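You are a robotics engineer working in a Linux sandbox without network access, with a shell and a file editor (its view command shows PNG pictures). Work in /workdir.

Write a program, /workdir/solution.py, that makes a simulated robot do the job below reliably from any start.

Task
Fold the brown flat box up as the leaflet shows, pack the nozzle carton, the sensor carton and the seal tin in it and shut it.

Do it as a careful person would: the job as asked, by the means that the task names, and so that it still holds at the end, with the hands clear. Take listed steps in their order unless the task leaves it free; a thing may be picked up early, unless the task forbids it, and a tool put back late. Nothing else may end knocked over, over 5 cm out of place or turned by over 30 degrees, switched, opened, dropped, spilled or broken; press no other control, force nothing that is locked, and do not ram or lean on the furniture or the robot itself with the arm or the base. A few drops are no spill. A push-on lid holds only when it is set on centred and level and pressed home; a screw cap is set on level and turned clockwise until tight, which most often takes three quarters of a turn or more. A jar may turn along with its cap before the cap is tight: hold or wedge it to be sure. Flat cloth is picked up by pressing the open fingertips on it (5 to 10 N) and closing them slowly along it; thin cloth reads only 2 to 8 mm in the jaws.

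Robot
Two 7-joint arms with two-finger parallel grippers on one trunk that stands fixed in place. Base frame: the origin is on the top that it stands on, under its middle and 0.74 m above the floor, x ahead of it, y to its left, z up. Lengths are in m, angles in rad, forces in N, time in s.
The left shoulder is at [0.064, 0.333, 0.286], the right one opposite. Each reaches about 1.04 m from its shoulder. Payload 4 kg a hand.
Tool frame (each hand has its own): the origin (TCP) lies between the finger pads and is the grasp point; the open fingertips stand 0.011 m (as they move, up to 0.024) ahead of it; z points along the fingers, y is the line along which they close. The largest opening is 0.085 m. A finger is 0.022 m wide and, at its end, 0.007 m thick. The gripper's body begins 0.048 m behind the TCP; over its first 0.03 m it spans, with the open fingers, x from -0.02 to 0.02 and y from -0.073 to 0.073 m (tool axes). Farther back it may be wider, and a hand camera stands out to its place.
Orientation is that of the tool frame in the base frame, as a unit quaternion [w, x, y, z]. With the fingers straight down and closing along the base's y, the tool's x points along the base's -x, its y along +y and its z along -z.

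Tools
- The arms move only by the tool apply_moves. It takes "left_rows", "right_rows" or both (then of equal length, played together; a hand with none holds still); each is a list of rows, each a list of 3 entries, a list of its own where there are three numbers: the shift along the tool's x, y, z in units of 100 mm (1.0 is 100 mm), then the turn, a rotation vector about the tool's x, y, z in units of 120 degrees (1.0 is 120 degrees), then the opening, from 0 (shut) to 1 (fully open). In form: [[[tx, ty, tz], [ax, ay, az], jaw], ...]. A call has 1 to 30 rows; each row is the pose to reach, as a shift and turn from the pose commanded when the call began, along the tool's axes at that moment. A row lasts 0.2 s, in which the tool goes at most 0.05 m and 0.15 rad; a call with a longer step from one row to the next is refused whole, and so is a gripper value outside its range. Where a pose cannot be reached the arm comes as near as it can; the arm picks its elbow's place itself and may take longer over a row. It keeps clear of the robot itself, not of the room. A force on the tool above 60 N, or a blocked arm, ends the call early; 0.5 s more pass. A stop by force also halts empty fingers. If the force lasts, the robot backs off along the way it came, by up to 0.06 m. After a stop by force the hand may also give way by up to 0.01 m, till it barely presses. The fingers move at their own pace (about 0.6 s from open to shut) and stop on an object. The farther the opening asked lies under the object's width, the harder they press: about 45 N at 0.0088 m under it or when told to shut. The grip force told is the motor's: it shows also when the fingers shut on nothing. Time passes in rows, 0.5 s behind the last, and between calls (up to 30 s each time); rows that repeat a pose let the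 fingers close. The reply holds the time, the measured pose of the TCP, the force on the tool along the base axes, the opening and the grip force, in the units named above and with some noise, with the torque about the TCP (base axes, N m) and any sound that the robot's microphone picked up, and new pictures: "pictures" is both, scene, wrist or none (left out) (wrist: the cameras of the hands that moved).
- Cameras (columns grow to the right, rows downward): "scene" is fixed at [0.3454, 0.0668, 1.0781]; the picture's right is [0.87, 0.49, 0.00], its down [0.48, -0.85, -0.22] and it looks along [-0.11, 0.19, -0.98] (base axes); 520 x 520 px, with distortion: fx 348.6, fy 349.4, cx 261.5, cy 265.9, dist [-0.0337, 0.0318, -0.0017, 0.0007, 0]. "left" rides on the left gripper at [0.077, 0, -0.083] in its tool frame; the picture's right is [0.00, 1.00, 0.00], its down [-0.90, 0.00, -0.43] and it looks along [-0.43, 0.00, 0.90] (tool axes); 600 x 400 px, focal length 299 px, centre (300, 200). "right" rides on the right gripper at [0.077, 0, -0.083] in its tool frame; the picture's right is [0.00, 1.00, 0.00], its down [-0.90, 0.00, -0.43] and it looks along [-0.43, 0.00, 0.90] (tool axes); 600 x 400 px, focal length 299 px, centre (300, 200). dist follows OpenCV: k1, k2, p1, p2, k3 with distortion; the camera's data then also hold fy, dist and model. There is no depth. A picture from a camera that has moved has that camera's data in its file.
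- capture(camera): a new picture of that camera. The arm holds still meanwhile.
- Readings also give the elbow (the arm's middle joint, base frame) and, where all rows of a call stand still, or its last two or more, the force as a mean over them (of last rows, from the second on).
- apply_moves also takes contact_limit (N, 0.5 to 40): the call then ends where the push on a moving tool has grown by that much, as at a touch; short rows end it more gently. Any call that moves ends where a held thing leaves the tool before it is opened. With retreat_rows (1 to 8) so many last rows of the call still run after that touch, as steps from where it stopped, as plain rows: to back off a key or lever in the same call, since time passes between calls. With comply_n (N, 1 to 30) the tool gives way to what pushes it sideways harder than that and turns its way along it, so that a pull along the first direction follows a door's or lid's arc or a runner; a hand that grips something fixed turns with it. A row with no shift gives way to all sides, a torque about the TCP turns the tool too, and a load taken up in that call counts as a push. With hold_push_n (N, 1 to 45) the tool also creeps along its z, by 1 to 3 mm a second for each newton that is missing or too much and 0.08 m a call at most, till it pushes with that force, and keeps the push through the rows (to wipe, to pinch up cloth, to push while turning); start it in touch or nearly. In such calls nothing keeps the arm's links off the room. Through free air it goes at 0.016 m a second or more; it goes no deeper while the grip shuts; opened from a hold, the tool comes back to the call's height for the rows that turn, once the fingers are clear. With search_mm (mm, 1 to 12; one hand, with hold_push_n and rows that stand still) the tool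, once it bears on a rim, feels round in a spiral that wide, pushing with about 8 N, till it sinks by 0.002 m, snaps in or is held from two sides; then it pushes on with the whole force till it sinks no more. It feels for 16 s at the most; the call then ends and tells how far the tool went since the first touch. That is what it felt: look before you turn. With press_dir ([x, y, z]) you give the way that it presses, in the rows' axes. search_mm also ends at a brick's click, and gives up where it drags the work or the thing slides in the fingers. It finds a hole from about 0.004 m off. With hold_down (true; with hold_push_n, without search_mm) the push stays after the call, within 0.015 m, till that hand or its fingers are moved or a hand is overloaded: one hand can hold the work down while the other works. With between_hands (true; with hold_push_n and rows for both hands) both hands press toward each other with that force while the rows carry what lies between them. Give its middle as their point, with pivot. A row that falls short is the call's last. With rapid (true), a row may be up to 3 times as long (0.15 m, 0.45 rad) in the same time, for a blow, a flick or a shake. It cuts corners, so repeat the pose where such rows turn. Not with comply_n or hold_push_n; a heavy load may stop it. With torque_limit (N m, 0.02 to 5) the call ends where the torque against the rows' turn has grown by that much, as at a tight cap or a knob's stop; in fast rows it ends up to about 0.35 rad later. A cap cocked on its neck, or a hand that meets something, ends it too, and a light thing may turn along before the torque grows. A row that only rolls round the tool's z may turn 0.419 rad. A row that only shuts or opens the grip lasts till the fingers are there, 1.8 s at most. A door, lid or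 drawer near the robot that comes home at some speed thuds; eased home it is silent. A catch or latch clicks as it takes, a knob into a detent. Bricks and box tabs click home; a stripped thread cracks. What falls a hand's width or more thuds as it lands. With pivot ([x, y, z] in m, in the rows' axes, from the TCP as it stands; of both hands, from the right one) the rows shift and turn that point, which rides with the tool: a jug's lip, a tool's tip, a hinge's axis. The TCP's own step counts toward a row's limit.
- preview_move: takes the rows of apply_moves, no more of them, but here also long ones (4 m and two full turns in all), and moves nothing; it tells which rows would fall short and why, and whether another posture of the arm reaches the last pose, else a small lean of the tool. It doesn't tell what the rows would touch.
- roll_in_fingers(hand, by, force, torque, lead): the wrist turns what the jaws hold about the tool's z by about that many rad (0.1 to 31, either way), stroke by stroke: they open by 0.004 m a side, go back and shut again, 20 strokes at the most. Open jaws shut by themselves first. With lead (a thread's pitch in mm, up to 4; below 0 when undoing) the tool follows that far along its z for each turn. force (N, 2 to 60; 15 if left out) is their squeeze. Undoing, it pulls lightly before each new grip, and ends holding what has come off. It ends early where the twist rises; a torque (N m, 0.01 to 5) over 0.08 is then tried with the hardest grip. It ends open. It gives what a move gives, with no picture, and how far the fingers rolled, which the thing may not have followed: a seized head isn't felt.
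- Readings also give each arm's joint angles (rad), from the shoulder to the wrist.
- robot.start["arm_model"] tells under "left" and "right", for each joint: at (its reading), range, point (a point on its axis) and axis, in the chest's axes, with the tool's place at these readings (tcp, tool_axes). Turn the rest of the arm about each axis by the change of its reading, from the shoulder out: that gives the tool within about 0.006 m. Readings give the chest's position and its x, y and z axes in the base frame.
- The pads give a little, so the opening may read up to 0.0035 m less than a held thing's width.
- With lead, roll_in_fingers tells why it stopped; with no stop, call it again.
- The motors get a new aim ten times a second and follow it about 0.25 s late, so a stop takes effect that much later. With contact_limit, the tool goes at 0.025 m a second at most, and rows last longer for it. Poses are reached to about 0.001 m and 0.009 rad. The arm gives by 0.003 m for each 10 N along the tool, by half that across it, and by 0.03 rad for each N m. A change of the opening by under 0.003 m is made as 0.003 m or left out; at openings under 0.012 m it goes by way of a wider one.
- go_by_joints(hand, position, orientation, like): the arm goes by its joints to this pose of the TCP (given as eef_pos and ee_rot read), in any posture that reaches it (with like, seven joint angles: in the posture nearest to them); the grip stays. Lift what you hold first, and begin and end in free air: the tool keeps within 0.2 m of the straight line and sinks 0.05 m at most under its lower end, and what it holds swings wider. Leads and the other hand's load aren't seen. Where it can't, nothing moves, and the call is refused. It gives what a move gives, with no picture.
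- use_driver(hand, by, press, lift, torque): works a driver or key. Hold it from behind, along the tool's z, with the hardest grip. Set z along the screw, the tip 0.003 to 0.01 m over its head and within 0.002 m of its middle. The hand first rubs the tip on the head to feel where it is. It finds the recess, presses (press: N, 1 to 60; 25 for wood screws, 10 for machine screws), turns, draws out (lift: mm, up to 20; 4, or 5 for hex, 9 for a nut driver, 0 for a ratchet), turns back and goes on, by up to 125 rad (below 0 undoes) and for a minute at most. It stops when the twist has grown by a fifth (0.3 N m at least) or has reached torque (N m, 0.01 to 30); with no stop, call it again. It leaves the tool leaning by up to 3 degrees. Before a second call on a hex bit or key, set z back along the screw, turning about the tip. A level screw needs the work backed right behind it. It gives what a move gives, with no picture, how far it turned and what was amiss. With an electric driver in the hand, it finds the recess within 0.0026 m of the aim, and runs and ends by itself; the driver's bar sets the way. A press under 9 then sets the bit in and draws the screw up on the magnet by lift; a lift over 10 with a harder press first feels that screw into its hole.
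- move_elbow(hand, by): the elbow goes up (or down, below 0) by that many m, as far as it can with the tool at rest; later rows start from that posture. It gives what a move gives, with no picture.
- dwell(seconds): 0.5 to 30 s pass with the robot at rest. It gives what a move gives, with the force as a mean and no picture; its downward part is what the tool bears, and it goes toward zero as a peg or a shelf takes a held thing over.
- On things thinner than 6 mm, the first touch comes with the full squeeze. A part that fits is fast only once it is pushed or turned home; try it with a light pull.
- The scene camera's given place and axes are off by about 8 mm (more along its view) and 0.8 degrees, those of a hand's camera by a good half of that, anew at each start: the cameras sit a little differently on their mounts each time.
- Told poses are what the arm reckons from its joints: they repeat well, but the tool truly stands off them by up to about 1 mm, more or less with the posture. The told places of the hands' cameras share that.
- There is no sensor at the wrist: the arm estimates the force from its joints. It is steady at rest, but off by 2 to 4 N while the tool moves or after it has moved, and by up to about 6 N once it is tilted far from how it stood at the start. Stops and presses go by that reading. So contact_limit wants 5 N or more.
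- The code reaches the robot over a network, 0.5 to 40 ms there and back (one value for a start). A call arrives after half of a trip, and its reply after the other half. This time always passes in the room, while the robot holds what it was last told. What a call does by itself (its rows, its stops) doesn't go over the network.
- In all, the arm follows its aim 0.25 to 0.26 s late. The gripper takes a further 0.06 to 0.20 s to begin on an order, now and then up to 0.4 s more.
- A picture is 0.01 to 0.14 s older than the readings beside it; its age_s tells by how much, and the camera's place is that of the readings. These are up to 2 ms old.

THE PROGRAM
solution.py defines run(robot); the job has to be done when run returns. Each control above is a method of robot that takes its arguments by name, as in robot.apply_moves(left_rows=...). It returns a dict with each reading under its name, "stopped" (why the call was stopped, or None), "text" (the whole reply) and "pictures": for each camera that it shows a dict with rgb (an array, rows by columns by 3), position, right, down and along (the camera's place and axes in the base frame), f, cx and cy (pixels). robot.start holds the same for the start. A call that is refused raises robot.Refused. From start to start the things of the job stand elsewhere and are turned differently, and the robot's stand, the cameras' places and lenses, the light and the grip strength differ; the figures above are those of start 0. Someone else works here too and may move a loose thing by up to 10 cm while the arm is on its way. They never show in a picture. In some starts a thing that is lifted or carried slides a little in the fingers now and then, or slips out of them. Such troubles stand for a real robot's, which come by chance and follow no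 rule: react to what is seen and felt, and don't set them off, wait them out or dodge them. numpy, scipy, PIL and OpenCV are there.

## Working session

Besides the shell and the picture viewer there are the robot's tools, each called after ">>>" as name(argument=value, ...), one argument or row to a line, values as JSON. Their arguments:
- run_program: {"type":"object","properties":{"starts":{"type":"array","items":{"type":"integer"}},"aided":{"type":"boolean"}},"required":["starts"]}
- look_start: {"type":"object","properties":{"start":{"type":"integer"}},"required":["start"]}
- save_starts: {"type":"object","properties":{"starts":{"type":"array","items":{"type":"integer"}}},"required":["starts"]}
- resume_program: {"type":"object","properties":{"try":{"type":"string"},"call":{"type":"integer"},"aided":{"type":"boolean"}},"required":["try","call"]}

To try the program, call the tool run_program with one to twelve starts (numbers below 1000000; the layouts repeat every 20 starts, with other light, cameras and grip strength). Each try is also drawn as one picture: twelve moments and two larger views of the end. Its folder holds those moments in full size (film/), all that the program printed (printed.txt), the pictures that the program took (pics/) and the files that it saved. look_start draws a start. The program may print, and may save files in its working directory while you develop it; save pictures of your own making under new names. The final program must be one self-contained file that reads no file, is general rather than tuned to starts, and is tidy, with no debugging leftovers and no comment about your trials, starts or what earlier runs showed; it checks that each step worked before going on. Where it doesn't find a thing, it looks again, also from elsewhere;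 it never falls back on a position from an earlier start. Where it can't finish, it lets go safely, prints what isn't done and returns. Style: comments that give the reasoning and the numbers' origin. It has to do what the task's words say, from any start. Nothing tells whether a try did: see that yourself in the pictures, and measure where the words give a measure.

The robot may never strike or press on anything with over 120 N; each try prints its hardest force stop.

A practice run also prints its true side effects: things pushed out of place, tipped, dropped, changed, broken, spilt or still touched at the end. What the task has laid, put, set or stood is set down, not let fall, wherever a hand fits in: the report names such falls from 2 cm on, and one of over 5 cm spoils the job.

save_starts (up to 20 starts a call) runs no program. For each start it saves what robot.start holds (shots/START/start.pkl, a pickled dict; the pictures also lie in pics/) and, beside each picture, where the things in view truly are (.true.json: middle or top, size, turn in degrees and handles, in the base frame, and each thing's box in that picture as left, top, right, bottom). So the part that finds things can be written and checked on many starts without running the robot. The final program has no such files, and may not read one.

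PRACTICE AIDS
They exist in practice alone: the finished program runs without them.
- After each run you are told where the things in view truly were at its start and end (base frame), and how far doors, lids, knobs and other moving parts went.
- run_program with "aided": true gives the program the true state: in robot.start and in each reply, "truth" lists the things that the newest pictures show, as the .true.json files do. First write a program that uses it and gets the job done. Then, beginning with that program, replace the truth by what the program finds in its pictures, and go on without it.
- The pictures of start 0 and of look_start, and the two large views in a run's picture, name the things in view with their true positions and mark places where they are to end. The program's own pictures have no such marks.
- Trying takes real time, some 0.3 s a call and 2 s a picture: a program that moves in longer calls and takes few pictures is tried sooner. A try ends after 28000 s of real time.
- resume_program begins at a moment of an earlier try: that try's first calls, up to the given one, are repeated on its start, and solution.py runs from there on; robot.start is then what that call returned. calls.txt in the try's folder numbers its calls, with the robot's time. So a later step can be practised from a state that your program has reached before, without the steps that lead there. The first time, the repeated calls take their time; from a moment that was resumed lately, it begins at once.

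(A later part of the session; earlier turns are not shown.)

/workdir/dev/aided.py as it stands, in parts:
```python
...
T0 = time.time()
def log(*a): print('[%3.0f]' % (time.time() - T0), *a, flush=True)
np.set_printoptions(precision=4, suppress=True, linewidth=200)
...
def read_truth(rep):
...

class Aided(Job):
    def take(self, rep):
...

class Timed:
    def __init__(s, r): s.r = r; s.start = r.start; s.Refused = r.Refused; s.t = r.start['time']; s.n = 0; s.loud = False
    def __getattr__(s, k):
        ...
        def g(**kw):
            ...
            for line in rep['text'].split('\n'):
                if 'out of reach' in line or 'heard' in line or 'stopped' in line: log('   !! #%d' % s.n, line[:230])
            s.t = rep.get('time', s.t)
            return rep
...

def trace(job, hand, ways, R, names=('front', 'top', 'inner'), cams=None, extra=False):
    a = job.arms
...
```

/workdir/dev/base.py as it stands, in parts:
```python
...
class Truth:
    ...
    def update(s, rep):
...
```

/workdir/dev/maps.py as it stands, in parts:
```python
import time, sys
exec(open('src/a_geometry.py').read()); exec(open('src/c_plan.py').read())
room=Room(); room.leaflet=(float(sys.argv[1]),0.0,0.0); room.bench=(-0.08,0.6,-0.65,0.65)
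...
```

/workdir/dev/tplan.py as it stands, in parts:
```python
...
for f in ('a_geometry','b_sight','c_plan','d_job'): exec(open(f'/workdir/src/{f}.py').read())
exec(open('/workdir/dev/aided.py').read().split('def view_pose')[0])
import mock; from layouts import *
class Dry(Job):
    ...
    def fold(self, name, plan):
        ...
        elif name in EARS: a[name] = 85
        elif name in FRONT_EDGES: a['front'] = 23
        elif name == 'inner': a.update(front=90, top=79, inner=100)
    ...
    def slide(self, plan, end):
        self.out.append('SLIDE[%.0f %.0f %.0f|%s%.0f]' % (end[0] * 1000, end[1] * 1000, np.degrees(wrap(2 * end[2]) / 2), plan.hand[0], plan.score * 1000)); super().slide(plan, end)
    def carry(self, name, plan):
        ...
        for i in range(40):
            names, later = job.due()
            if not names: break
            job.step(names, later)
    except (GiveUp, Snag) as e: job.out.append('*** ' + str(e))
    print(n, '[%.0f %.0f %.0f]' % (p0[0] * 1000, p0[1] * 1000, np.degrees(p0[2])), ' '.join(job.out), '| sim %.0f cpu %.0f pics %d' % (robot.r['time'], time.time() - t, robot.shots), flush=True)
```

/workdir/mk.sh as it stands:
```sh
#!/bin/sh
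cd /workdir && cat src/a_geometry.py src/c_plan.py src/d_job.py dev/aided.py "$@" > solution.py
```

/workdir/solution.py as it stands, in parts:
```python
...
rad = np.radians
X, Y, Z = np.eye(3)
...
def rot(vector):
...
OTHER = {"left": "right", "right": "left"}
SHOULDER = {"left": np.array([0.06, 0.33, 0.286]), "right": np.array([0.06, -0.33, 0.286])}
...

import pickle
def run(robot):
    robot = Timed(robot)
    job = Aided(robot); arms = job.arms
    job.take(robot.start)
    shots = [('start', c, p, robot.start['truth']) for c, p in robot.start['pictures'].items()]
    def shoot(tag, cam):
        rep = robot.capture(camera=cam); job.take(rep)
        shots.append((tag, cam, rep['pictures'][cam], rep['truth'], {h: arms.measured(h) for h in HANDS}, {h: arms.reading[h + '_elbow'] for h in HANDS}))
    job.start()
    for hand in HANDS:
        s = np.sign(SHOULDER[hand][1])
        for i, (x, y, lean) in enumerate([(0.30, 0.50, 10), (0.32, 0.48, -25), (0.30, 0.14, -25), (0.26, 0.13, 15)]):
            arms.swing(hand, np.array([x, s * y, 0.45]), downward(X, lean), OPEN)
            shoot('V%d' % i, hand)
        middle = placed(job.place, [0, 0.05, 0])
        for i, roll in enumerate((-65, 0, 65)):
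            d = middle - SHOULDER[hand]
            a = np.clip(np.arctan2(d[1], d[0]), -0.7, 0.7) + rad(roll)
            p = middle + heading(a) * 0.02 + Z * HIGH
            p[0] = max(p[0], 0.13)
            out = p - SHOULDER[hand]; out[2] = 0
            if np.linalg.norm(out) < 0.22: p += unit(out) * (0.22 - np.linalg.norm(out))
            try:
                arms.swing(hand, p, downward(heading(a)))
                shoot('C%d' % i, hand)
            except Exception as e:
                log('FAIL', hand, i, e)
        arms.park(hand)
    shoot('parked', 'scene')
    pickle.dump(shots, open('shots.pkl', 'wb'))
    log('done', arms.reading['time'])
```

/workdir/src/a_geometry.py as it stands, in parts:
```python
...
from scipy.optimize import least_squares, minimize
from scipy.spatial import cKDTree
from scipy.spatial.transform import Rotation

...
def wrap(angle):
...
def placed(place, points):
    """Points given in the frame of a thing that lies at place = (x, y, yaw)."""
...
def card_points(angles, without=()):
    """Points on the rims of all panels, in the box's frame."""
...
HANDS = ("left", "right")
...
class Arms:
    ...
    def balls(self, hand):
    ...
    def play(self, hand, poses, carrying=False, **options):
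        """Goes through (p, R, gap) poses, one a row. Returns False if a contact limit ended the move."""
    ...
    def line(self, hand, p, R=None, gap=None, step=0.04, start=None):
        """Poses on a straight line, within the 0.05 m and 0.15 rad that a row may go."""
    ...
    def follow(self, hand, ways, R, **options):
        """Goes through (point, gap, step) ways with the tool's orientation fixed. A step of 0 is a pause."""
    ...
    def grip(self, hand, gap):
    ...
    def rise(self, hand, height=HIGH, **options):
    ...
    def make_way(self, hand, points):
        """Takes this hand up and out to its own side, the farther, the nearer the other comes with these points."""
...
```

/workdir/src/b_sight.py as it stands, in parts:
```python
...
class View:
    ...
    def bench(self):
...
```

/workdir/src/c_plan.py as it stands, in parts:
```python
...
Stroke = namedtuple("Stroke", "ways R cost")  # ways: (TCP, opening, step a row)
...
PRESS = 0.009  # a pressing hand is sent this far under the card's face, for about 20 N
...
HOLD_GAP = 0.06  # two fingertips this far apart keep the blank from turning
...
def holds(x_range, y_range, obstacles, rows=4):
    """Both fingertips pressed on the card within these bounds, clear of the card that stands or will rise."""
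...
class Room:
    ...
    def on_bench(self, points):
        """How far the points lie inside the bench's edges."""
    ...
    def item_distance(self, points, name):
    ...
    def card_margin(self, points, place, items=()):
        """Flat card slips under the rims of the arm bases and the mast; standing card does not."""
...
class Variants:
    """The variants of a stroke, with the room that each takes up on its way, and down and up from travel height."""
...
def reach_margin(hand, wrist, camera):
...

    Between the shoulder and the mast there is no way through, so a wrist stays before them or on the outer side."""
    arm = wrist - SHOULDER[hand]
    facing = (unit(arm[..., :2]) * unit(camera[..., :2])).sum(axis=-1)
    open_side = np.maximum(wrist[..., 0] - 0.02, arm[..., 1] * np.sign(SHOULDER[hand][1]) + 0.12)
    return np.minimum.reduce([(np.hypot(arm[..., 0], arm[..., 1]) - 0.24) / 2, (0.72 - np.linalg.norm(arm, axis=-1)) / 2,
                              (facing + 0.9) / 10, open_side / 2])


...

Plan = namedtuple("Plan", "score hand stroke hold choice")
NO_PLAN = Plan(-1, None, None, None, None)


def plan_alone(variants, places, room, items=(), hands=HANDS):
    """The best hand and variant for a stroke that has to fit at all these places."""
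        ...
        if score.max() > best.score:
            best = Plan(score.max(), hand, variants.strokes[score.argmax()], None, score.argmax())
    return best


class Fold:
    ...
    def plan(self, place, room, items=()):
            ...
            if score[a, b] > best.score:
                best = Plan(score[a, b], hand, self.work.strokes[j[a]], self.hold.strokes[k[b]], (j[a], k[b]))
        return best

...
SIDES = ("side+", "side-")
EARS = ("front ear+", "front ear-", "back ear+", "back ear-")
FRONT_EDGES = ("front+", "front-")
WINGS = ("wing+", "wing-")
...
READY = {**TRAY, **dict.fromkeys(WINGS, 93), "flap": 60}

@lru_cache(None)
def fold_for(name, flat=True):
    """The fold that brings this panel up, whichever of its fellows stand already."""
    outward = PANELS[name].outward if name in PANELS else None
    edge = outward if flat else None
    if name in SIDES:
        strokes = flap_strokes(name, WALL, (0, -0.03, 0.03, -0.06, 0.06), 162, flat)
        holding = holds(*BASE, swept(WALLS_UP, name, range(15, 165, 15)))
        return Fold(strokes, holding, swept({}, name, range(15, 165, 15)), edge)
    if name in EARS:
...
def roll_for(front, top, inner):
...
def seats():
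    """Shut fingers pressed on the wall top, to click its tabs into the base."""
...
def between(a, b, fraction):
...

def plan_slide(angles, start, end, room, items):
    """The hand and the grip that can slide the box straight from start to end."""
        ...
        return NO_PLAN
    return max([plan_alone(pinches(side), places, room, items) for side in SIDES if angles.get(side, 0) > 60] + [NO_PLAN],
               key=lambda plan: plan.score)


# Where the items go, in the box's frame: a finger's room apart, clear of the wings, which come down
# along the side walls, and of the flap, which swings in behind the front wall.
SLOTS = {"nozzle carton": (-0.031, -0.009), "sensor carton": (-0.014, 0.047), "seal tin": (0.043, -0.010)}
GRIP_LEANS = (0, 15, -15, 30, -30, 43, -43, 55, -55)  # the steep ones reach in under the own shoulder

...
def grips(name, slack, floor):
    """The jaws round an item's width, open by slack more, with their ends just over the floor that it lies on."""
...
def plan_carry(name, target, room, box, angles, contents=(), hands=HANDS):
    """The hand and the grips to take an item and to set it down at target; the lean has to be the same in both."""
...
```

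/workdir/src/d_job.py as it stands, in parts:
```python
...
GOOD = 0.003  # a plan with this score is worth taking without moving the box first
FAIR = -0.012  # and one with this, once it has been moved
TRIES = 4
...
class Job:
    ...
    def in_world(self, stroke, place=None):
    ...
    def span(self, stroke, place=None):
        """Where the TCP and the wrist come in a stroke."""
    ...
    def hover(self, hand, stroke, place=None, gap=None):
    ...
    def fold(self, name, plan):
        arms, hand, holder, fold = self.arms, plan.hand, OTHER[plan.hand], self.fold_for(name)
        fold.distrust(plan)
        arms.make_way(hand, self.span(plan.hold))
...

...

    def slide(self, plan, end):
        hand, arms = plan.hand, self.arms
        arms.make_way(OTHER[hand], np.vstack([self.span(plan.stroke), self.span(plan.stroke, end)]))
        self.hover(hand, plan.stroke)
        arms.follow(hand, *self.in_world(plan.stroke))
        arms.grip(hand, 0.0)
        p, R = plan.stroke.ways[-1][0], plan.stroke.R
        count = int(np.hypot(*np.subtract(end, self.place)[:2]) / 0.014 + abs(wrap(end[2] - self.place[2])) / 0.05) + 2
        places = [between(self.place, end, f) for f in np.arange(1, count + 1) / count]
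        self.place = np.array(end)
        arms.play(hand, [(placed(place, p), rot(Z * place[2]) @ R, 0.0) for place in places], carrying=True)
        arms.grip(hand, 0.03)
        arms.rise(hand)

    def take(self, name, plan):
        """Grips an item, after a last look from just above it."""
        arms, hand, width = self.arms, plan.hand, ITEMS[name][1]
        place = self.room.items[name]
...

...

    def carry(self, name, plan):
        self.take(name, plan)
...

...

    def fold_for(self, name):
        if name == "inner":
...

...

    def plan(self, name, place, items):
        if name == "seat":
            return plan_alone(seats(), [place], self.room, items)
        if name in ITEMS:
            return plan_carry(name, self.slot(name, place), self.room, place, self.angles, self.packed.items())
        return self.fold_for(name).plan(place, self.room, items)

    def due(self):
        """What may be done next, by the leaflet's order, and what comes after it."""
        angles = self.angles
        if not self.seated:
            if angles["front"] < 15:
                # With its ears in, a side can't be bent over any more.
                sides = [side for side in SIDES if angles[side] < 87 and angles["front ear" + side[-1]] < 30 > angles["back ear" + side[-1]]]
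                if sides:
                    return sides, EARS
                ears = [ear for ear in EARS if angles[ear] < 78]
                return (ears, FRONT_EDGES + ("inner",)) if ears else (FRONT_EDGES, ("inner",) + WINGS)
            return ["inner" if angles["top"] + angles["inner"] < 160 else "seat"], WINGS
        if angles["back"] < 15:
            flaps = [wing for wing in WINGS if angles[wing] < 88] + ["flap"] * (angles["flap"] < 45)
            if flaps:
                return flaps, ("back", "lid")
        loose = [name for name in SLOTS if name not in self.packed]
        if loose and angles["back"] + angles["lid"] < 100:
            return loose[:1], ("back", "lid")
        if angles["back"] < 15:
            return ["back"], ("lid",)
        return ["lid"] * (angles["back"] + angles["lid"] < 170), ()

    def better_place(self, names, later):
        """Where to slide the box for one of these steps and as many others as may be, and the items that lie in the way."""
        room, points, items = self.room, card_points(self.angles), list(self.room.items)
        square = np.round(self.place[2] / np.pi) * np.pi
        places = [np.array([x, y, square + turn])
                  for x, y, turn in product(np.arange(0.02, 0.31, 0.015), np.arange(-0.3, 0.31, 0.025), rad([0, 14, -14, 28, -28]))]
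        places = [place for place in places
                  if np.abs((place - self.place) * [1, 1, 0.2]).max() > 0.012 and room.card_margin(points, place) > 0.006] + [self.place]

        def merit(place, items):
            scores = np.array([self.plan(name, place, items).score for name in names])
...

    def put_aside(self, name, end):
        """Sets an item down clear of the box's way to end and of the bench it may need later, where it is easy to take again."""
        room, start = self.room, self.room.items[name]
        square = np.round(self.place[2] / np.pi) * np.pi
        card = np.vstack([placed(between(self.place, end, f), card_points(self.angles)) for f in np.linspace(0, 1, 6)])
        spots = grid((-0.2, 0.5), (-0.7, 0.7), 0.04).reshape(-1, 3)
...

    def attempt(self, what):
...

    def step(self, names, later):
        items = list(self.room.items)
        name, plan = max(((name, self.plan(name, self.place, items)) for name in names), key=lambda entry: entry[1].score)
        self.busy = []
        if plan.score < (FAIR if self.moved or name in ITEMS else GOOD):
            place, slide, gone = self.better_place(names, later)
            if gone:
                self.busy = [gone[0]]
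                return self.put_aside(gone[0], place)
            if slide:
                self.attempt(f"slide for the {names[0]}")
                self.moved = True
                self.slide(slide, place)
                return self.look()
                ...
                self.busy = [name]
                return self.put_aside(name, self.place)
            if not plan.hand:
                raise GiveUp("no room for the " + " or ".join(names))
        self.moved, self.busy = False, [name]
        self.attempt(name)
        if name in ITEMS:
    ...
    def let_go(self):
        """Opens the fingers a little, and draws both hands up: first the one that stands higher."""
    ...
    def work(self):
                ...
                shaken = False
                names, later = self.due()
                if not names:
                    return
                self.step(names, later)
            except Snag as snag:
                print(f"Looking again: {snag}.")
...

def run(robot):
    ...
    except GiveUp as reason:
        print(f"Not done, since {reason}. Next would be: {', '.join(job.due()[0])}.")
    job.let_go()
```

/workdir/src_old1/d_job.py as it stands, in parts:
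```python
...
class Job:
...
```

```bash
cd /workdir; python3 - <<'E'
p='src/c_plan.py'; s=open(p).read()
s=s.replace('''    Between the shoulder and the mast there is no way through, so a wrist stays before them or on the outer side."""
''','''    The arm would meet the mast 100 degrees in from straight ahead; there is no such limit on the outer side."""
''')
s=s.replace('''    open_side = np.maximum(wrist[..., 0] - 0.02, arm[..., 1] * np.sign(SHOULDER[hand][1]) + 0.12)
''','''    inward = -arm[..., 1] * np.sign(SHOULDER[hand][1])
    off_mast = np.maximum(arm[..., 0] + 0.19 * inward + 0.01, 0.12 - inward)
''').replace("(facing + 0.9) / 10, open_side / 2])","(facing + 0.9) / 10, off_mast / 3])")
s=s.replace('GRIP_LEANS = (0, 15, -15, 30, -30, 43, -43, 55, -55)','GRIP_LEANS = (0, 8, -8, 17, -17, 30, -30, 43, -43, 55, -55)')
s=s.replace('''Plan = namedtuple("Plan", "score hand stroke hold choice")
NO_PLAN = Plan(-1, None, None, None, None)
''','''Plan = namedtuple("Plan", "score hand stroke hold fold choice", defaults=[None] * 5)
NO_PLAN = Plan(-1)


def best_of(plans):
    return max(plans, key=lambda plan: plan.score, default=NO_PLAN)
''')
s=s.replace("variants.strokes[score.argmax()], None, score.argmax())","variants.strokes[score.argmax()])")
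s=s.replace("self.hold.strokes[k[b]], (j[a], k[b]))","self.hold.strokes[k[b]], self, (j[a], k[b]))")
s=s.replace('''@lru_cache(None)
def pinches(name):''','''@lru_cache(None)
def drags():
    """The flat blank has nothing to grip. It follows fingertips pressed on it with about 9 N, by 0.6 of their way."""
    strokes = holds((-0.05, 0.05), (-0.045, 0.045), Z[None] * 9, 3)
    return Variants([Stroke(ways[:2] + [(ways[2][0] + Z * (PRESS - 0.004), HOLD_GAP, 0.004)], R, cost) for ways, R, cost in strokes])


@lru_cache(None)
def pinches(name):''')
s=s.replace('''    return max([plan_alone(pinches(side), places, room, items) for side in SIDES if angles.get(side, 0) > 60] + [NO_PLAN],
               key=lambda plan: plan.score)
''','''    return best_of(plan_alone(variants, places, room, items) for variants in [pinches(side) for side in standing(angles)] or [drags()])
''')
s=s.replace('''def plan_slide(''','''def standing(angles):
    return [side for side in SIDES if angles[side] > 60]


def plan_slide(''')
open(p,'w').write(s)

p='src/d_job.py'; s=open(p).read()
s=s.replace("OTHER[plan.hand], self.fold_for(name)\n","OTHER[plan.hand], plan.fold\n")
a=s.index('    def slide(self, plan, end):'); b=s.index('    def take(self')
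s=s[:a]+'''    def slide(self, plan, end):
        hand, arms, pinching = plan.hand, self.arms, bool(standing(self.angles))
        arms.make_way(OTHER[hand], np.vstack([self.span(plan.stroke), self.span(plan.stroke, end)]))
        self.hover(hand, plan.stroke)
        arms.follow(hand, *self.in_world(plan.stroke))
        if pinching:
            arms.grip(hand, 0.0)
        p, R = plan.stroke.ways[-1][0], plan.stroke.R
        count = int(np.hypot(*np.subtract(end, self.place)[:2]) / 0.012 + abs(wrap(end[2] - self.place[2])) / 0.05) + 2
        places = [between(self.place, end, f) for f in np.arange(1, count + 1) / count]
        self.place = between(self.place, end, 1 if pinching else 0.6)
        arms.play(hand, [(placed(place, p), rot(Z * place[2]) @ R, arms.gap[hand]) for place in places], carrying=pinching)
        if pinching:
            arms.grip(hand, 0.03)
        arms.rise(hand)

'''+s[b:]
a=s.index('    def fold_for(self, name):'); b=s.index('    def put_aside(')
s=s[:a]+'''    def plan(self, name, place, items):
        angles = self.angles
        if name == "seat":
            return plan_alone(seats(), [place], self.room, items)
        if name in ITEMS:
            slot = np.array([*placed(place, [*SLOTS[name], 0])[:2], place[2]])
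            return plan_carry(name, slot, self.room, place, READY, self.packed.items())
        if name == "inner":
            folds = [roll_for(*(max(4 * round(angles[n] / 4), low) for n, low in (("front", 22), ("top", 0), ("inner", 0))))]
        else:
            folds = [fold_for(edge, angles[name] < 15) for edge in (FRONT_EDGES if name == "front" else [name])]
        return best_of(fold.plan(place, self.room, items) for fold in folds)

    def due(self):
        """The steps that are left, in the leaflet's order. Those of one group may be taken in any order."""
        angles, groups = self.angles, []
        if not self.seated:
            if angles["front"] < 15:
                # With its ears in, a side can't be bent over any more.
                free = [side for side in SIDES if max(angles["front ear" + side[-1]], angles["back ear" + side[-1]]) < 30]
                groups += [[side for side in free if angles[side] < 87], [ear for ear in EARS if angles[ear] < 78], ["front"]]
            groups += [["inner"] * bool(angles["top"] + angles["inner"] < 160), ["seat"]]
        if angles["back"] < 15:
            groups.append([wing for wing in WINGS if angles[wing] < 88] + ["flap"] * bool(angles["flap"] < 45))
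        groups += [[name] for name in SLOTS if name not in self.packed]
        groups += [["back"] * bool(angles["back"] < 15), ["lid"] * bool(angles["back"] + angles["lid"] < 170)]
        return [group for group in groups if group]

    def merit(self, groups, place, items):
        """The best score for a step that is due, and something for each further one that can be done without moving on."""
        scores = np.array([self.plan(name, place, items).score for name in groups[0]])
        if scores.max() < FAIR:
            return -1
        merit = scores.max() + 0.006 * max(np.sum(scores > GOOD + 0.002) - 1, 0)
        for group in groups[1:]:
            if scores.min() < GOOD + 0.002:
                break
            scores = np.array([self.plan(name, place, items).score for name in group if name not in ITEMS] or [1])
            merit += 0.004 * np.sum((scores > GOOD + 0.002) & (scores < 1))
        return merit

    def better_place(self, groups):
        """Where to slide the box, the slide's plan, and the items that lie in the way."""
        room, points, items = self.room, card_points(self.angles), list(self.room.items)
        square = np.round(self.place[2] / np.pi) * np.pi
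        yaws, reach = (square + rad([0, 14, -14, 28, -28]), 1) if standing(self.angles) else ([self.place[2]], 0.13)
        places = [np.array(place) for place in product(np.arange(0.02, 0.31, 0.015), np.arange(-0.3, 0.31, 0.025), yaws)]
        places = [place for place in places if 0.012 < np.linalg.norm((place - self.place) * [1, 1, 0.2]) < reach
                  and room.card_margin(points, place) > 0.006] + [self.place]

        def worth_of(place, items):
            trouble = 0.02 * np.hypot(*(place - self.place)[:2]) + 0.005 * abs(place[2] - square) + 0.002 * (place is not self.place)
            return self.merit(groups, place, items) - trouble

        best = -1, None, None, None
        for worth, place in sorted(((worth_of(place, ()), place) for place in places), key=lambda entry: -entry[0]):
            if worth <= best[0]:
                break
            if place is not self.place and not plan_slide(self.angles, self.place, place, room, ()).hand:
                continue
            for count in range(len(items) + 1):
                for gone in combinations(items, count):
                    if worth - 0.006 * count <= best[0]:
                        continue
                    rest = [name for name in items if name not in gone]
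                    slide = None if place is self.place else plan_slide(self.angles, self.place, place, room, rest)
                    if slide is None or slide.hand:
                        best = max(best, (worth_of(place, rest) - 0.006 * count, place, slide, gone), key=lambda entry: entry[0])
        return best[1:]

'''+s[b:]
s=s.replace('''    def step(self, names, later):
        items = list(self.room.items)
''','''    def step(self, groups):
        names, items = groups[0], list(self.room.items)
''').replace("self.better_place(names, later)","self.better_place(groups)")
s=s.replace('''            if slide:
                self.attempt(f"slide for the {names[0]}")
                self.moved = True
''','''            if slide and self.tries["slide"] < TRIES:
                self.tries["slide"] += 1
                self.moved = bool(standing(self.angles))
''')
s=s.replace('''        self.moved, self.busy = False, [name]
''','''        self.moved, self.busy, self.tries["slide"] = False, [name], 0
''')
s=s.replace('''                names, later = self.due()
                if not names:
                    return
                self.step(names, later)
''','''                if not self.due():
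                    return
                self.step(self.due())
''')
s=s.replace('''Next would be: {', '.join(job.due()[0])}.")''','''Left to do: {', '.join(sum(job.due(), []))}.")''')
open(p,'w').write(s)
p='dev/tplan.py'; s=open(p).read()
s=s.replace('''            names, later = job.due()
            if not names: break
            job.step(names, later)
''','''            if not job.due(): break
            job.step(job.due())
''').replace("elif name in FRONT_EDGES: a['front'] = 23","elif name == 'front': a['front'] = 23").replace("'SLIDE[%.0f","('SLIDE' if standing(self.angles) else 'DRAG') + '[%.0f")
open(p,'w').write(s)
E
export OMP_NUM_THREADS=1; (timeout 570 python3 dev/tplan.py 5 7 12 3 4 19 > /tmp/p1.txt 2>&1 &); timeout 570 python3 dev/tplan.py 11 18 9 10 > /tmp/p2.txt 2>&1; sleep 5; cat /tmp/p1.txt /tmp/p2.txt | cut -c1-700
```

```text
5 [85 169 -171] side-(l0) NOZZ>[320 460](l17) SLIDE[215 150 -14|r20] side+(r12) bear+(r17) fear-(l14) bear-(r9) NOZZ>[400 580](l20) SLIDE[305 275 -28|r17] fear+(l16) front(l7) inner(l19) wing+(r11) flap(r8) SLIDE[245 300 -28|l15] wing-(l4) NOZZ(l12) SENS(l0) SEAL(l1) back(r20) SLIDE[230 275 14|r15] lid(r1) | sim 765 cpu 50 pics 47
7 [79 -152 177] side-(r-3) *** no room for the side+ | sim 52 cpu 6 pics 2
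12 [72 -149 174] side-(r-3) SEAL>[480 60](r20) SLIDE[275 175 -28|l20] side+(r10) fear-(l20) bear+(r20) bear-(r18) fear+(l10) front(l7) inner(l19) flap(l3) SLIDE[215 300 0|r16] wing-(l14) wing+(r8) SLIDE[215 225 0|r16] NOZZ(r15) SENS(r4) SEAL(r15) back(r16) SLIDE[215 -50 0|l14] lid(r11) | sim 823 cpu 52 pics 46
3 [183 -46 158] side-(r15) SLIDE[275 25 -14|l20] side+(l15) bear+(r20) fear-(l18) fear+(l16) bear-(r12) front(l10) inner(l20) wing+(l14) flap(r11) SLIDE[290 75 -28|r20] wing-(r17) NOZZ(r13) SENS(r2) SEAL(r15) back(r7) SLIDE[305 -50 0|r20] lid(r19) | sim 741 cpu 41 pics 43
4 [154 76 -179] DRAG[140 75 1|l20] DRAG[125 100 1|l20] DRAG[125 100 1|l20] side-(l5) SLIDE[200 125 -14|r20] side+(r10) bear-(r12) fear-(l8) bear+(r5) NOZZ>[480 -500](r14) SEAL>[80 460](l11) SLIDE[290 300 -28|l18] fear+(l16) front(l7) inner(l19) flap(r10) wing+(r8) SLIDE[260 275 -28|l18] wing-(r3) NOZZ(r-1) SLIDE[230 250 0|l18] SENS(r-7) SEAL(l-2) back(r16) SLIDE[200 -75 0|l13] lid(r10) | sim 901 cpu 29 pics 55
13 [228 67 17] side+(l17) SLIDE[290 50 -14|l20] side-(l17) fear+(r20) fear-(r20) bear+(l20) bear-(l16) front+(r10) inner(r15) flap(l17) wing-(r8) SLIDE[305 0 14|l
11 [35 154 -5] DRAG[140 100 -5|r20] DRAG[140 100 -5|r20] side+(l4) *** no room for the side- | sim 76 cpu 8 pics 6
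18 [142 131 -173] DRAG[125 75 7|r20] DRAG[125 75 7|l20] side-(r6) SENS>[440 -500](r18) SLIDE[230 -100 14|l20] side+(l14) bear-(r20) fear+(l15) fear-(l15) bear+(r7) front(l7) inner(l13) flap(r14) wing-(r5) SLIDE[230 50 0|l20] wing+(l15) NOZZ(l14) SENS(r6) SEAL(l12) back(r11) lid(r5) | sim 786 cpu 64 pics 46
9 [153 -7 -174] DRAG[200 -100 7|l20] DRAG[200 -100 7|l20] DRAG[200 -100 7|l20] side+(l6) SLIDE[155 -75 -28|l-2] side-(r10) bear-(r15) fear+(l9) fear-(r8) SLIDE[230 -75 0|r15] bear+(r11) front(l6) inner(l14) flap(r14) SLIDE[215 25 0|l20] wing+(l14) SLIDE[185 100 -14|r20] wing-(r8) NOZZ(l-2) SENS(r6) SEAL(r13) SLIDE[245 275 -14|r-1] back(r20) SLIDE[230 75 14|r-1] lid(r9) | sim 837 cpu 51 pics 55
10 [235 -313 -15] SENS>[0 -620](r20) DRAG[260 -200 -15|l18] side+(r13) SLIDE[260 -125 0|r20] side-(l14) fear+(r20) bear-(l19) bear+(l18) fear-(r8) front(r10) inner(r16) flap(l16) wing-(r15) wing+(l14) NOZZ(r14) SENS(r6) SEAL(r15) back(l15) SLIDE[305 50 0|l20] lid(l19) | sim 745 cpu 63 pics 44
```

```bash
cd /workdir; pkill -f tplan; python3 - <<'E'
p='src/a_geometry.py'; s=open(p).read()
s=s.replace("from scipy.spatial import cKDTree\n","from scipy.sparse import coo_matrix\nfrom scipy.sparse.csgraph import dijkstra\nfrom scipy.spatial import cKDTree\n")
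open(p,'w').write(s)
p='src/c_plan.py'; s=open(p).read()
a=s.index('def plan_slide('); b=s.index('# Where the items go')
s=s[:a]+'''class Slides:
    """The places to which the box can be slid from start, on a lattice, and the shortest ways there."""
    SCALE = np.array([1, 1, 0.2])  # a turn moves the blank's far parts by about 0.2 m a radian

    def __init__(self, angles, start, room):
        self.square = np.round(start[2] / np.pi) * np.pi
        points, sides = card_points(angles), standing(angles)
        yaws = self.square + rad(np.arange(-28, 29, 7)) if sides else [start[2]]
        lattice = product(np.arange(0.02, 0.31, 0.015), np.arange(-0.3, 0.31, 0.025), yaws)
        places = np.array([start, *lattice])
        margin = np.array([room.card_margin(points, place) for place in places])
        # The box may begin in a tight spot; it may then stay as tight while it leaves.
        near = np.linalg.norm((places - start) * self.SCALE, axis=1) < 0.06
        able = margin > np.where(near, min(margin[0] - 0.001, 0.005), 0.005)
        self.places, self.margin = places[able], margin[able]
        self.in_way = [{name for name in room.items if room.item_distance(placed(place, points), name).min() < 0.006}
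                       for place in self.places]
        self.in_way[0] = set()
        options = list(product(HANDS, [pinches(side) for side in sides] or [drags()]))
        self.strokes = [(hand, stroke) for hand, variants in options for stroke in variants.strokes]
        self.cost = np.concatenate([variants.cost for _, variants in options])
        self.grips = np.array([np.concatenate([variants.margins(hand, place, room) for hand, variants in options])
                               for place in self.places])
        i, j = cKDTree(self.places * self.SCALE).query_pairs(0.04, output_type="ndarray").T
        held = ((self.grips[i] > 0.002) & (self.grips[j] > 0.002)).any(axis=1)
        i, j = i[held], j[held]
        toll = 1 + 100 * np.maximum(0.015 - self.margin, 0) + 3 * np.array([len(names) for names in self.in_way])
        length = np.linalg.norm((self.places[i] - self.places[j]) * self.SCALE, axis=1) * (toll[i] + toll[j]) / 2
        graph = coo_matrix((length + 1e-6, (i, j)), shape=(len(toll),) * 2)
        self.length, self.previous = dijkstra(graph, directed=False, indices=0, return_predecessors=True)

    def way(self, end):
        way = [end]
        while way[0]:
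            way.insert(0, self.previous[way[0]])
        return way

    def plan(self, way, longest):
        """The grip that takes the box farthest along the way, and the places that it passes."""
        margins = np.minimum.accumulate(self.grips[way])
        gone = np.linalg.norm((self.places[way] - self.places[0]) * self.SCALE, axis=1)
        count = np.sum((margins.max(axis=1) > 0.002) & (np.maximum.accumulate(gone) < longest))
        score = np.where(margins[count - 1] > 0.002, margins[count - 1] - self.cost, -1)
        return Plan(score.max(), *self.strokes[score.argmax()]), self.places[way[:count]]


'''+s[b:]
open(p,'w').write(s)

p='src/d_job.py'; s=open(p).read()
a=s.index('    def slide(self, plan, end):'); b=s.index('    def take(self')
s=s[:a]+'''    def slide(self, slides, way):
        pinching = bool(standing(self.angles))
        plan, stations = slides.plan(way, 1 if pinching else 0.13)  # dragging fingers must not slip off the base
        hand, arms = plan.hand, self.arms
        arms.make_way(OTHER[hand], np.vstack([self.span(plan.stroke, place) for place in stations]))
        self.hover(hand, plan.stroke)
        arms.follow(hand, *self.in_world(plan.stroke))
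        if pinching:
            arms.grip(hand, 0.0)
        p, R = plan.stroke.ways[-1][0], plan.stroke.R
        places = [between(a, b, f) for a, b in zip(stations, stations[1:]) for f in (1 / 3, 2 / 3, 1)]
        self.place = between(self.place, stations[-1], 1 if pinching else 0.6)
        arms.play(hand, [(placed(place, p), rot(Z * place[2]) @ R, arms.gap[hand]) for place in places], carrying=pinching)
        if pinching:
            arms.grip(hand, 0.03)
        arms.rise(hand)
        self.moved = pinching and len(stations) == len(way)

'''+s[b:]
a=s.index('    def better_place(self, groups):'); b=s.index('    def put_aside(')
s=s[:a]+'''    def better_place(self, groups, slides):
        """The way to the best place for the box, and the items that have to go first."""
        def worth_of(i, items):
            trouble = 0.01 * slides.length[i] + 0.005 * abs(slides.places[i, 2] - slides.square) + 0.002 * (i > 0)
            return self.merit(groups, slides.places[i], items) - trouble

        ends = [0] + [i for i, length in enumerate(slides.length) if 0.012 < length < np.inf and slides.margin[i] > 0.005]
        best = -1, [0], ()
        for worth, end in sorted(((worth_of(i, ()), i) for i in ends), reverse=True):
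            if worth <= best[0]:
                break
            way = slides.way(end)
            in_way = set().union(*(slides.in_way[i] for i in way))
            for count in range(len(self.room.items) + 1):
                for gone in combinations(self.room.items, count):
                    if in_way <= set(gone) and worth - 0.006 * count > best[0]:
                        rest = [name for name in self.room.items if name not in gone]
                        best = max(best, (worth_of(end, rest) - 0.006 * count, way, gone), key=lambda entry: entry[0])
        return best[1:]

'''+s[b:]
s=s.replace('''    def put_aside(self, name, end):
        """Sets an item down clear of the box's way to end and of''','''    def put_aside(self, name, stations):
        """Sets an item down clear of the box at these places and of''')
s=s.replace("card = np.vstack([placed(between(self.place, end, f), card_points(self.angles)) for f in np.linspace(0, 1, 6)])","card = np.vstack([placed(place, card_points(self.angles)) for place in stations])")
s=s.replace('''            place, slide, gone = self.better_place(groups)
''','''            slides = Slides(self.angles, self.place, self.room)
            way, gone = self.better_place(groups, slides)
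''').replace("return self.put_aside(gone[0], place)","return self.put_aside(gone[0], slides.places[way])")
s=s.replace('''            if slide and self.tries["slide"] < TRIES:
                self.tries["slide"] += 1
                self.moved = bool(standing(self.angles))
                self.slide(slide, place)
''','''            if len(way) > 1 and self.tries["slide"] < 2 * TRIES:
                self.tries["slide"] += 1
                self.slide(slides, way)
''').replace("return self.put_aside(name, self.place)","return self.put_aside(name, [self.place])")
open(p,'w').write(s)
p='dev/tplan.py'; s=open(p).read()
a=s.index('    def slide(self, plan, end):'); b=s.index('    def carry(')
s=s[:a]+'''    def slide(self, slides, way):
        plan, st = slides.plan(way, 1 if standing(self.angles) else .13); end = st[-1]
        self.out.append(('SLIDE' if standing(self.angles) else 'DRAG') + '%s[%.0f %.0f %.0f|%s%.0f]' % ('~' * (len(st) < len(way)), end[0] * 1000, end[1] * 1000, np.degrees(wrap(2 * end[2]) / 2), plan.hand[0], plan.score * 1000)); super().slide(slides, way)
'''+s[b:]
open(p,'w').write(s)
E
export OMP_NUM_THREADS=1; (timeout 560 python3 dev/tplan.py 7 5 12 19 4 > /tmp/p3.txt 2>&1 &); timeout 560 python3 dev/tplan.py 11 9 0 > /tmp/p4.txt 2>&1; sleep 5; cat /tmp/p3.txt /tmp/p4.txt | cut -c1-700
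```

```text
7 [79 -152 177] side-(r-3) NOZZ>[400 -420](r14) SEAL>[0 -620](r18) SLIDE[170 125 -28|l18] side+(r5) bear-(r15) fear-(l4) bear+(r3) SLIDE[230 300 -28|l12] fear+(l10) front(l7) inner(l16) SLIDE[140 100 7|r15] flap(r13) wing+(l7) SLIDE[170 100 -14|r16] wing-(r6) NOZZ(r15) SENS(r6) SEAL(r15) SLIDE~[200 225 -14|r4] back(r16) SLIDE[245 -300 -21|r7] lid(r13) | sim 944 cpu 38 pics 51
5 [85 169 -171] DRAG[125 125 9|r20] side-(l2) NOZZ>[320 460](l17) SLIDE[215 150 -14|r20] side+(r12) bear+(r17) fear-(l14) bear-(r9) NOZZ>[400 580](l20) SLIDE[305 275 -28|r13] fear+(l16) front(l7) inner(l19) wing+(r11) flap(r8) SLIDE[95 175 14|l11] wing-(l11) NOZZ(l-4) SENS(r-2) SEAL(l-1) SLIDE[260 300 -7|l15] back(r20) SLIDE[185 -25 0|l18] lid(r6) | sim 847 cpu 44 pics 51
11 [35 154 -5] DRAG[140 100 -5|r20] DRAG[140 100 -5|r20] side+(l4) *** no room for the side- | sim 77 cpu 10 pics 6
9 [153 -7 -174] DRAG[200 -100 7|l20] DRAG[200 -100 7|l20] DRAG[200 -100 7|l20] side+(l6) SLIDE[125 -100 -21|l8] side-(r10) bear-(r10) fear-(r10) bear+(l6) SLIDE[245 -125 0|l8] fear+(l18) front(l9) inner(l15) flap(r10) wing-(r4) SLIDE[230 50 0|l20] wing+(l15) SLIDE[170 -25 7|l18] NOZZ(l5) SENS(r6) SEAL(r13) back(r6) lid(r5) | sim 781 cpu 48 pics 51
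0 [106 165 18] side+(l3) SEAL>[-80 -180](l17) SLIDE[230 100 -7|r20] side-(r13) bear+(l20) fear+(r18) fear-(r12) bear-(l8) front(r9) inner(r15) flap(l13) wing+(l5) SLIDE[230 -50 0|l20] wing-(r15) NOZZ(l12) SENS(l6) SEAL(l11) back(l11) lid(l5) | sim 725 cpu 46 pics 42
```

```bash
cd /workdir; pkill -f tplan; python3 - <<'E'
p='src/c_plan.py'; s=open(p).read()
s=s.replace("yaws = self.square + rad(np.arange(-28, 29, 7)) if sides else [start[2]]","yaws = self.square + rad(np.arange(-56, 57, 7)) if sides else [start[2]]")
s=s.replace('''        margin = np.array([room.card_margin(points, place) for place in places])
''','''        # The blank's middle of mass stays well on the bench.
        margin = np.array([min(room.card_margin(points, place), room.on_bench(placed(place, points.mean(axis=0))) - 0.035)
                           for place in places])
''')
open(p,'w').write(s)
p='src/d_job.py'; s=open(p).read()
s=s.replace("+ 0.005 * abs(slides.places[i, 2] - slides.square)","+ 0.008 * (slides.places[i, 2] - slides.square) ** 2")
open(p,'w').write(s)
p='dev/aided.py'; s=open(p).read()
a=s.index('class Aided(Job):'); b=s.index('class Timed:')
s=s[:a]+s[b:s.index('def trace(')]+'''
import pickle
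def short(angles): return ' '.join('%s=%.0f' % (k.replace('front ', 'f').replace('back ', 'b').replace('ear', 'e').replace('side', 's').replace('wing', 'w'), v) for k, v in angles.items())
class Aided(Job):
    TRUTH = True
    def __init__(self, robot):
        super().__init__(robot); self.records = []; self.true = dict(self.angles); self.tag = ''
    def view(self, hand):
        view = super().view(hand); rep = self.robot.last
        view.truth = read_truth(rep)
        pic = dict(rep['pictures'][hand]); pic['rgb'] = cv2.imencode('.png', pic['rgb'])[1]
        view.record = dict(n=self.robot.n, hand=hand, pic=pic, truth=view.truth, balls=self.arms.balls(OTHER[hand]), tag=self.tag, gap=self.arms.gap[hand],
                           mount=self.cameras[hand].mount.copy(), blue=self.cameras[hand].blue.copy(), leaflet=self.room.leaflet, bench=self.room.bench,
                           place=None if self.place is None else self.place.copy(), angles=dict(self.angles), items=dict(self.room.items), packed=dict(self.packed))
        self.records.append(view.record)
        return view
    def survey(self):
        super().survey()
        log('survey t=%.0f' % self.arms.reading['time'], (self.place * [1000, 1000, 57.3]).round(), list(self.room.items))
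    def box_views(self):
        self.views = super().box_views(); return self.views
    def note_item(self, name, views, near=None):
        ok = super().note_item(name, views, near)
        for v in views:
            if ok and name in v.truth[2]:
                d = self.room.items[name] - v.truth[2][name]; d[2] = 0 if name == 'seal tin' else wrap(2 * d[2]) / 2
                if np.hypot(*d[:2]) > (0.004 if len(views) == 1 else 0.012) or abs(d[2]) > 0.12: log('  ITEM off', name, (d * [1000, 1000, 57.3]).round(), len(views))
                break
        return ok
    def look(self, moving=()):
        self.tag = 'look'; before = dict(self.true); guess = self.place
        if not self.TRUTH: super().look(moving)
        views = self.box_views() if self.TRUTH else self.views
        place = None
        for v in views:
            v.record['moving'] = list(moving); self.true.update(v.truth[1])
            if v.truth[0] is not None: place = v.truth[0]
        note = ''
        if self.TRUTH:
            self.angles = dict(self.true)
            if place is not None:
                place[2] = guess[2] + wrap(place[2] - guess[2]); self.place = place
            for name, at in list(self.room.items.items()): self.note_item(name, views, at)
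        elif place is not None:
            d = self.place - place; d[2] = wrap(d[2])
            if np.hypot(*d[:2]) > 0.002 or abs(d[2]) > 0.015: note += ' PLACE off %s' % (d * [1000, 1000, 57.3]).round(1)
            wrong = {k: self.angles[k] - v for k, v in self.true.items() if abs(self.angles[k] - v) > 4}
            if wrong: note += ' ANGLE off ' + short(wrong)
        d = (self.place - guess) * [1000, 1000, 57.3]
        if np.abs(d).max() > 4: note += ' moved %s' % d.round()
        log('#%d' % self.robot.n, self.doing, '>', short({k: v for k, v in self.true.items() if abs(v - before[k]) > 3.5}), note + self.robot.heard); self.tag = self.doing = self.robot.heard = ''
    doing = ''
    def fold(self, name, plan):
        self.doing = '%s(%s%.0f)' % (name, plan.hand[0], plan.score * 1000); self.tag = name; super().fold(name, plan)
    def seat(self, plan):
        self.doing = 'seat'; super().seat(plan)
    def slide(self, slides, way):
        self.doing = 'slide%s' % (slides.places[way[-1]] * [1000, 1000, 57.3]).round().astype(int); super().slide(slides, way)
    def carry(self, name, plan):
        self.doing += '%s(%s%.0f)' % (name[:4].upper(), plan.hand[0], plan.score * 1000); self.tag = 'carry'; super().carry(name, plan)
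    def save(self):
        pickle.dump(self.records, open('records.pkl', 'wb'))

def run(robot):
    job = Aided(Timed(robot))
    try:
        job.work(); log('DONE t=%.0f' % job.arms.reading['time'])
    except GiveUp as reason:
        log('GAVE UP', reason, job.due())
    finally:
        job.save()
    job.let_go()
'''
s=s.replace("s.n = 0; s.loud = False","s.n = 0; s.loud = False; s.heard = ''")
s=s.replace("""                if 'out of reach' in line or 'heard' in line or 'stopped' in line: log('   !! #%d' % s.n, line[:230])
""","""                if 'heard' in line: s.heard += ' ' + line[line.index('heard'):][:40]
                elif ('out of reach' in line or 'stopped' in line) and 'left the tool' not in line and not ('contact_limit' in kw and 'passed its' not in line): log('   !! #%d' % s.n, line[:200])
            s.last = rep
""")
s=s.replace("def log(*a): print('[%3.0f]' % (time.time() - T0), *a, flush=True)","def log(*a): print(*a, flush=True)")
open(p,'w').write(s)
open('mk.sh','w').write('#!/bin/sh\ncd /workdir && cat src/a_geometry.py src/b_sight.py src/c_plan.py src/d_job.py dev/aided.py "$@" > solution.py\n')
E
export OMP_NUM_THREADS=1; (timeout 400 python3 dev/tplan.py 7 > /tmp/p3.txt 2>&1 &); timeout 400 python3 dev/tplan.py 11 > /tmp/p4.txt 2>&1; sleep 5; cat /tmp/p3.txt /tmp/p4.txt | cut -c1-900; ./mk.sh; python3 -m pyflakes solution.py | head
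```

```text
11 [35 154 -5] DRAG[140 100 -5|r20] DRAG[140 100 -5|r20] side+(l4) SLIDE[80 75 -56|r20] side-(r-7) bear+(r4) SLIDE[80 300 -14|r0] fear+(r12) SLIDE[125 125 21|r12] bear-(r3) SLIDE[110 100 49|r20] fear-(r2) front(l9) SLIDE[140 150 7|r20] inner(r14) SEAL>[-160 540](l20) SLIDE[110 -100 -21|l17] flap(l16) wing+(l13) wing-(r6) NOZZ(l-2) SENS(l6) SEAL(l15) SLIDE[20 -175 -56|l15] back(l6) lid(l6) | sim 990 cpu 58 pics 56
python3.13: No module named pyflakes
```

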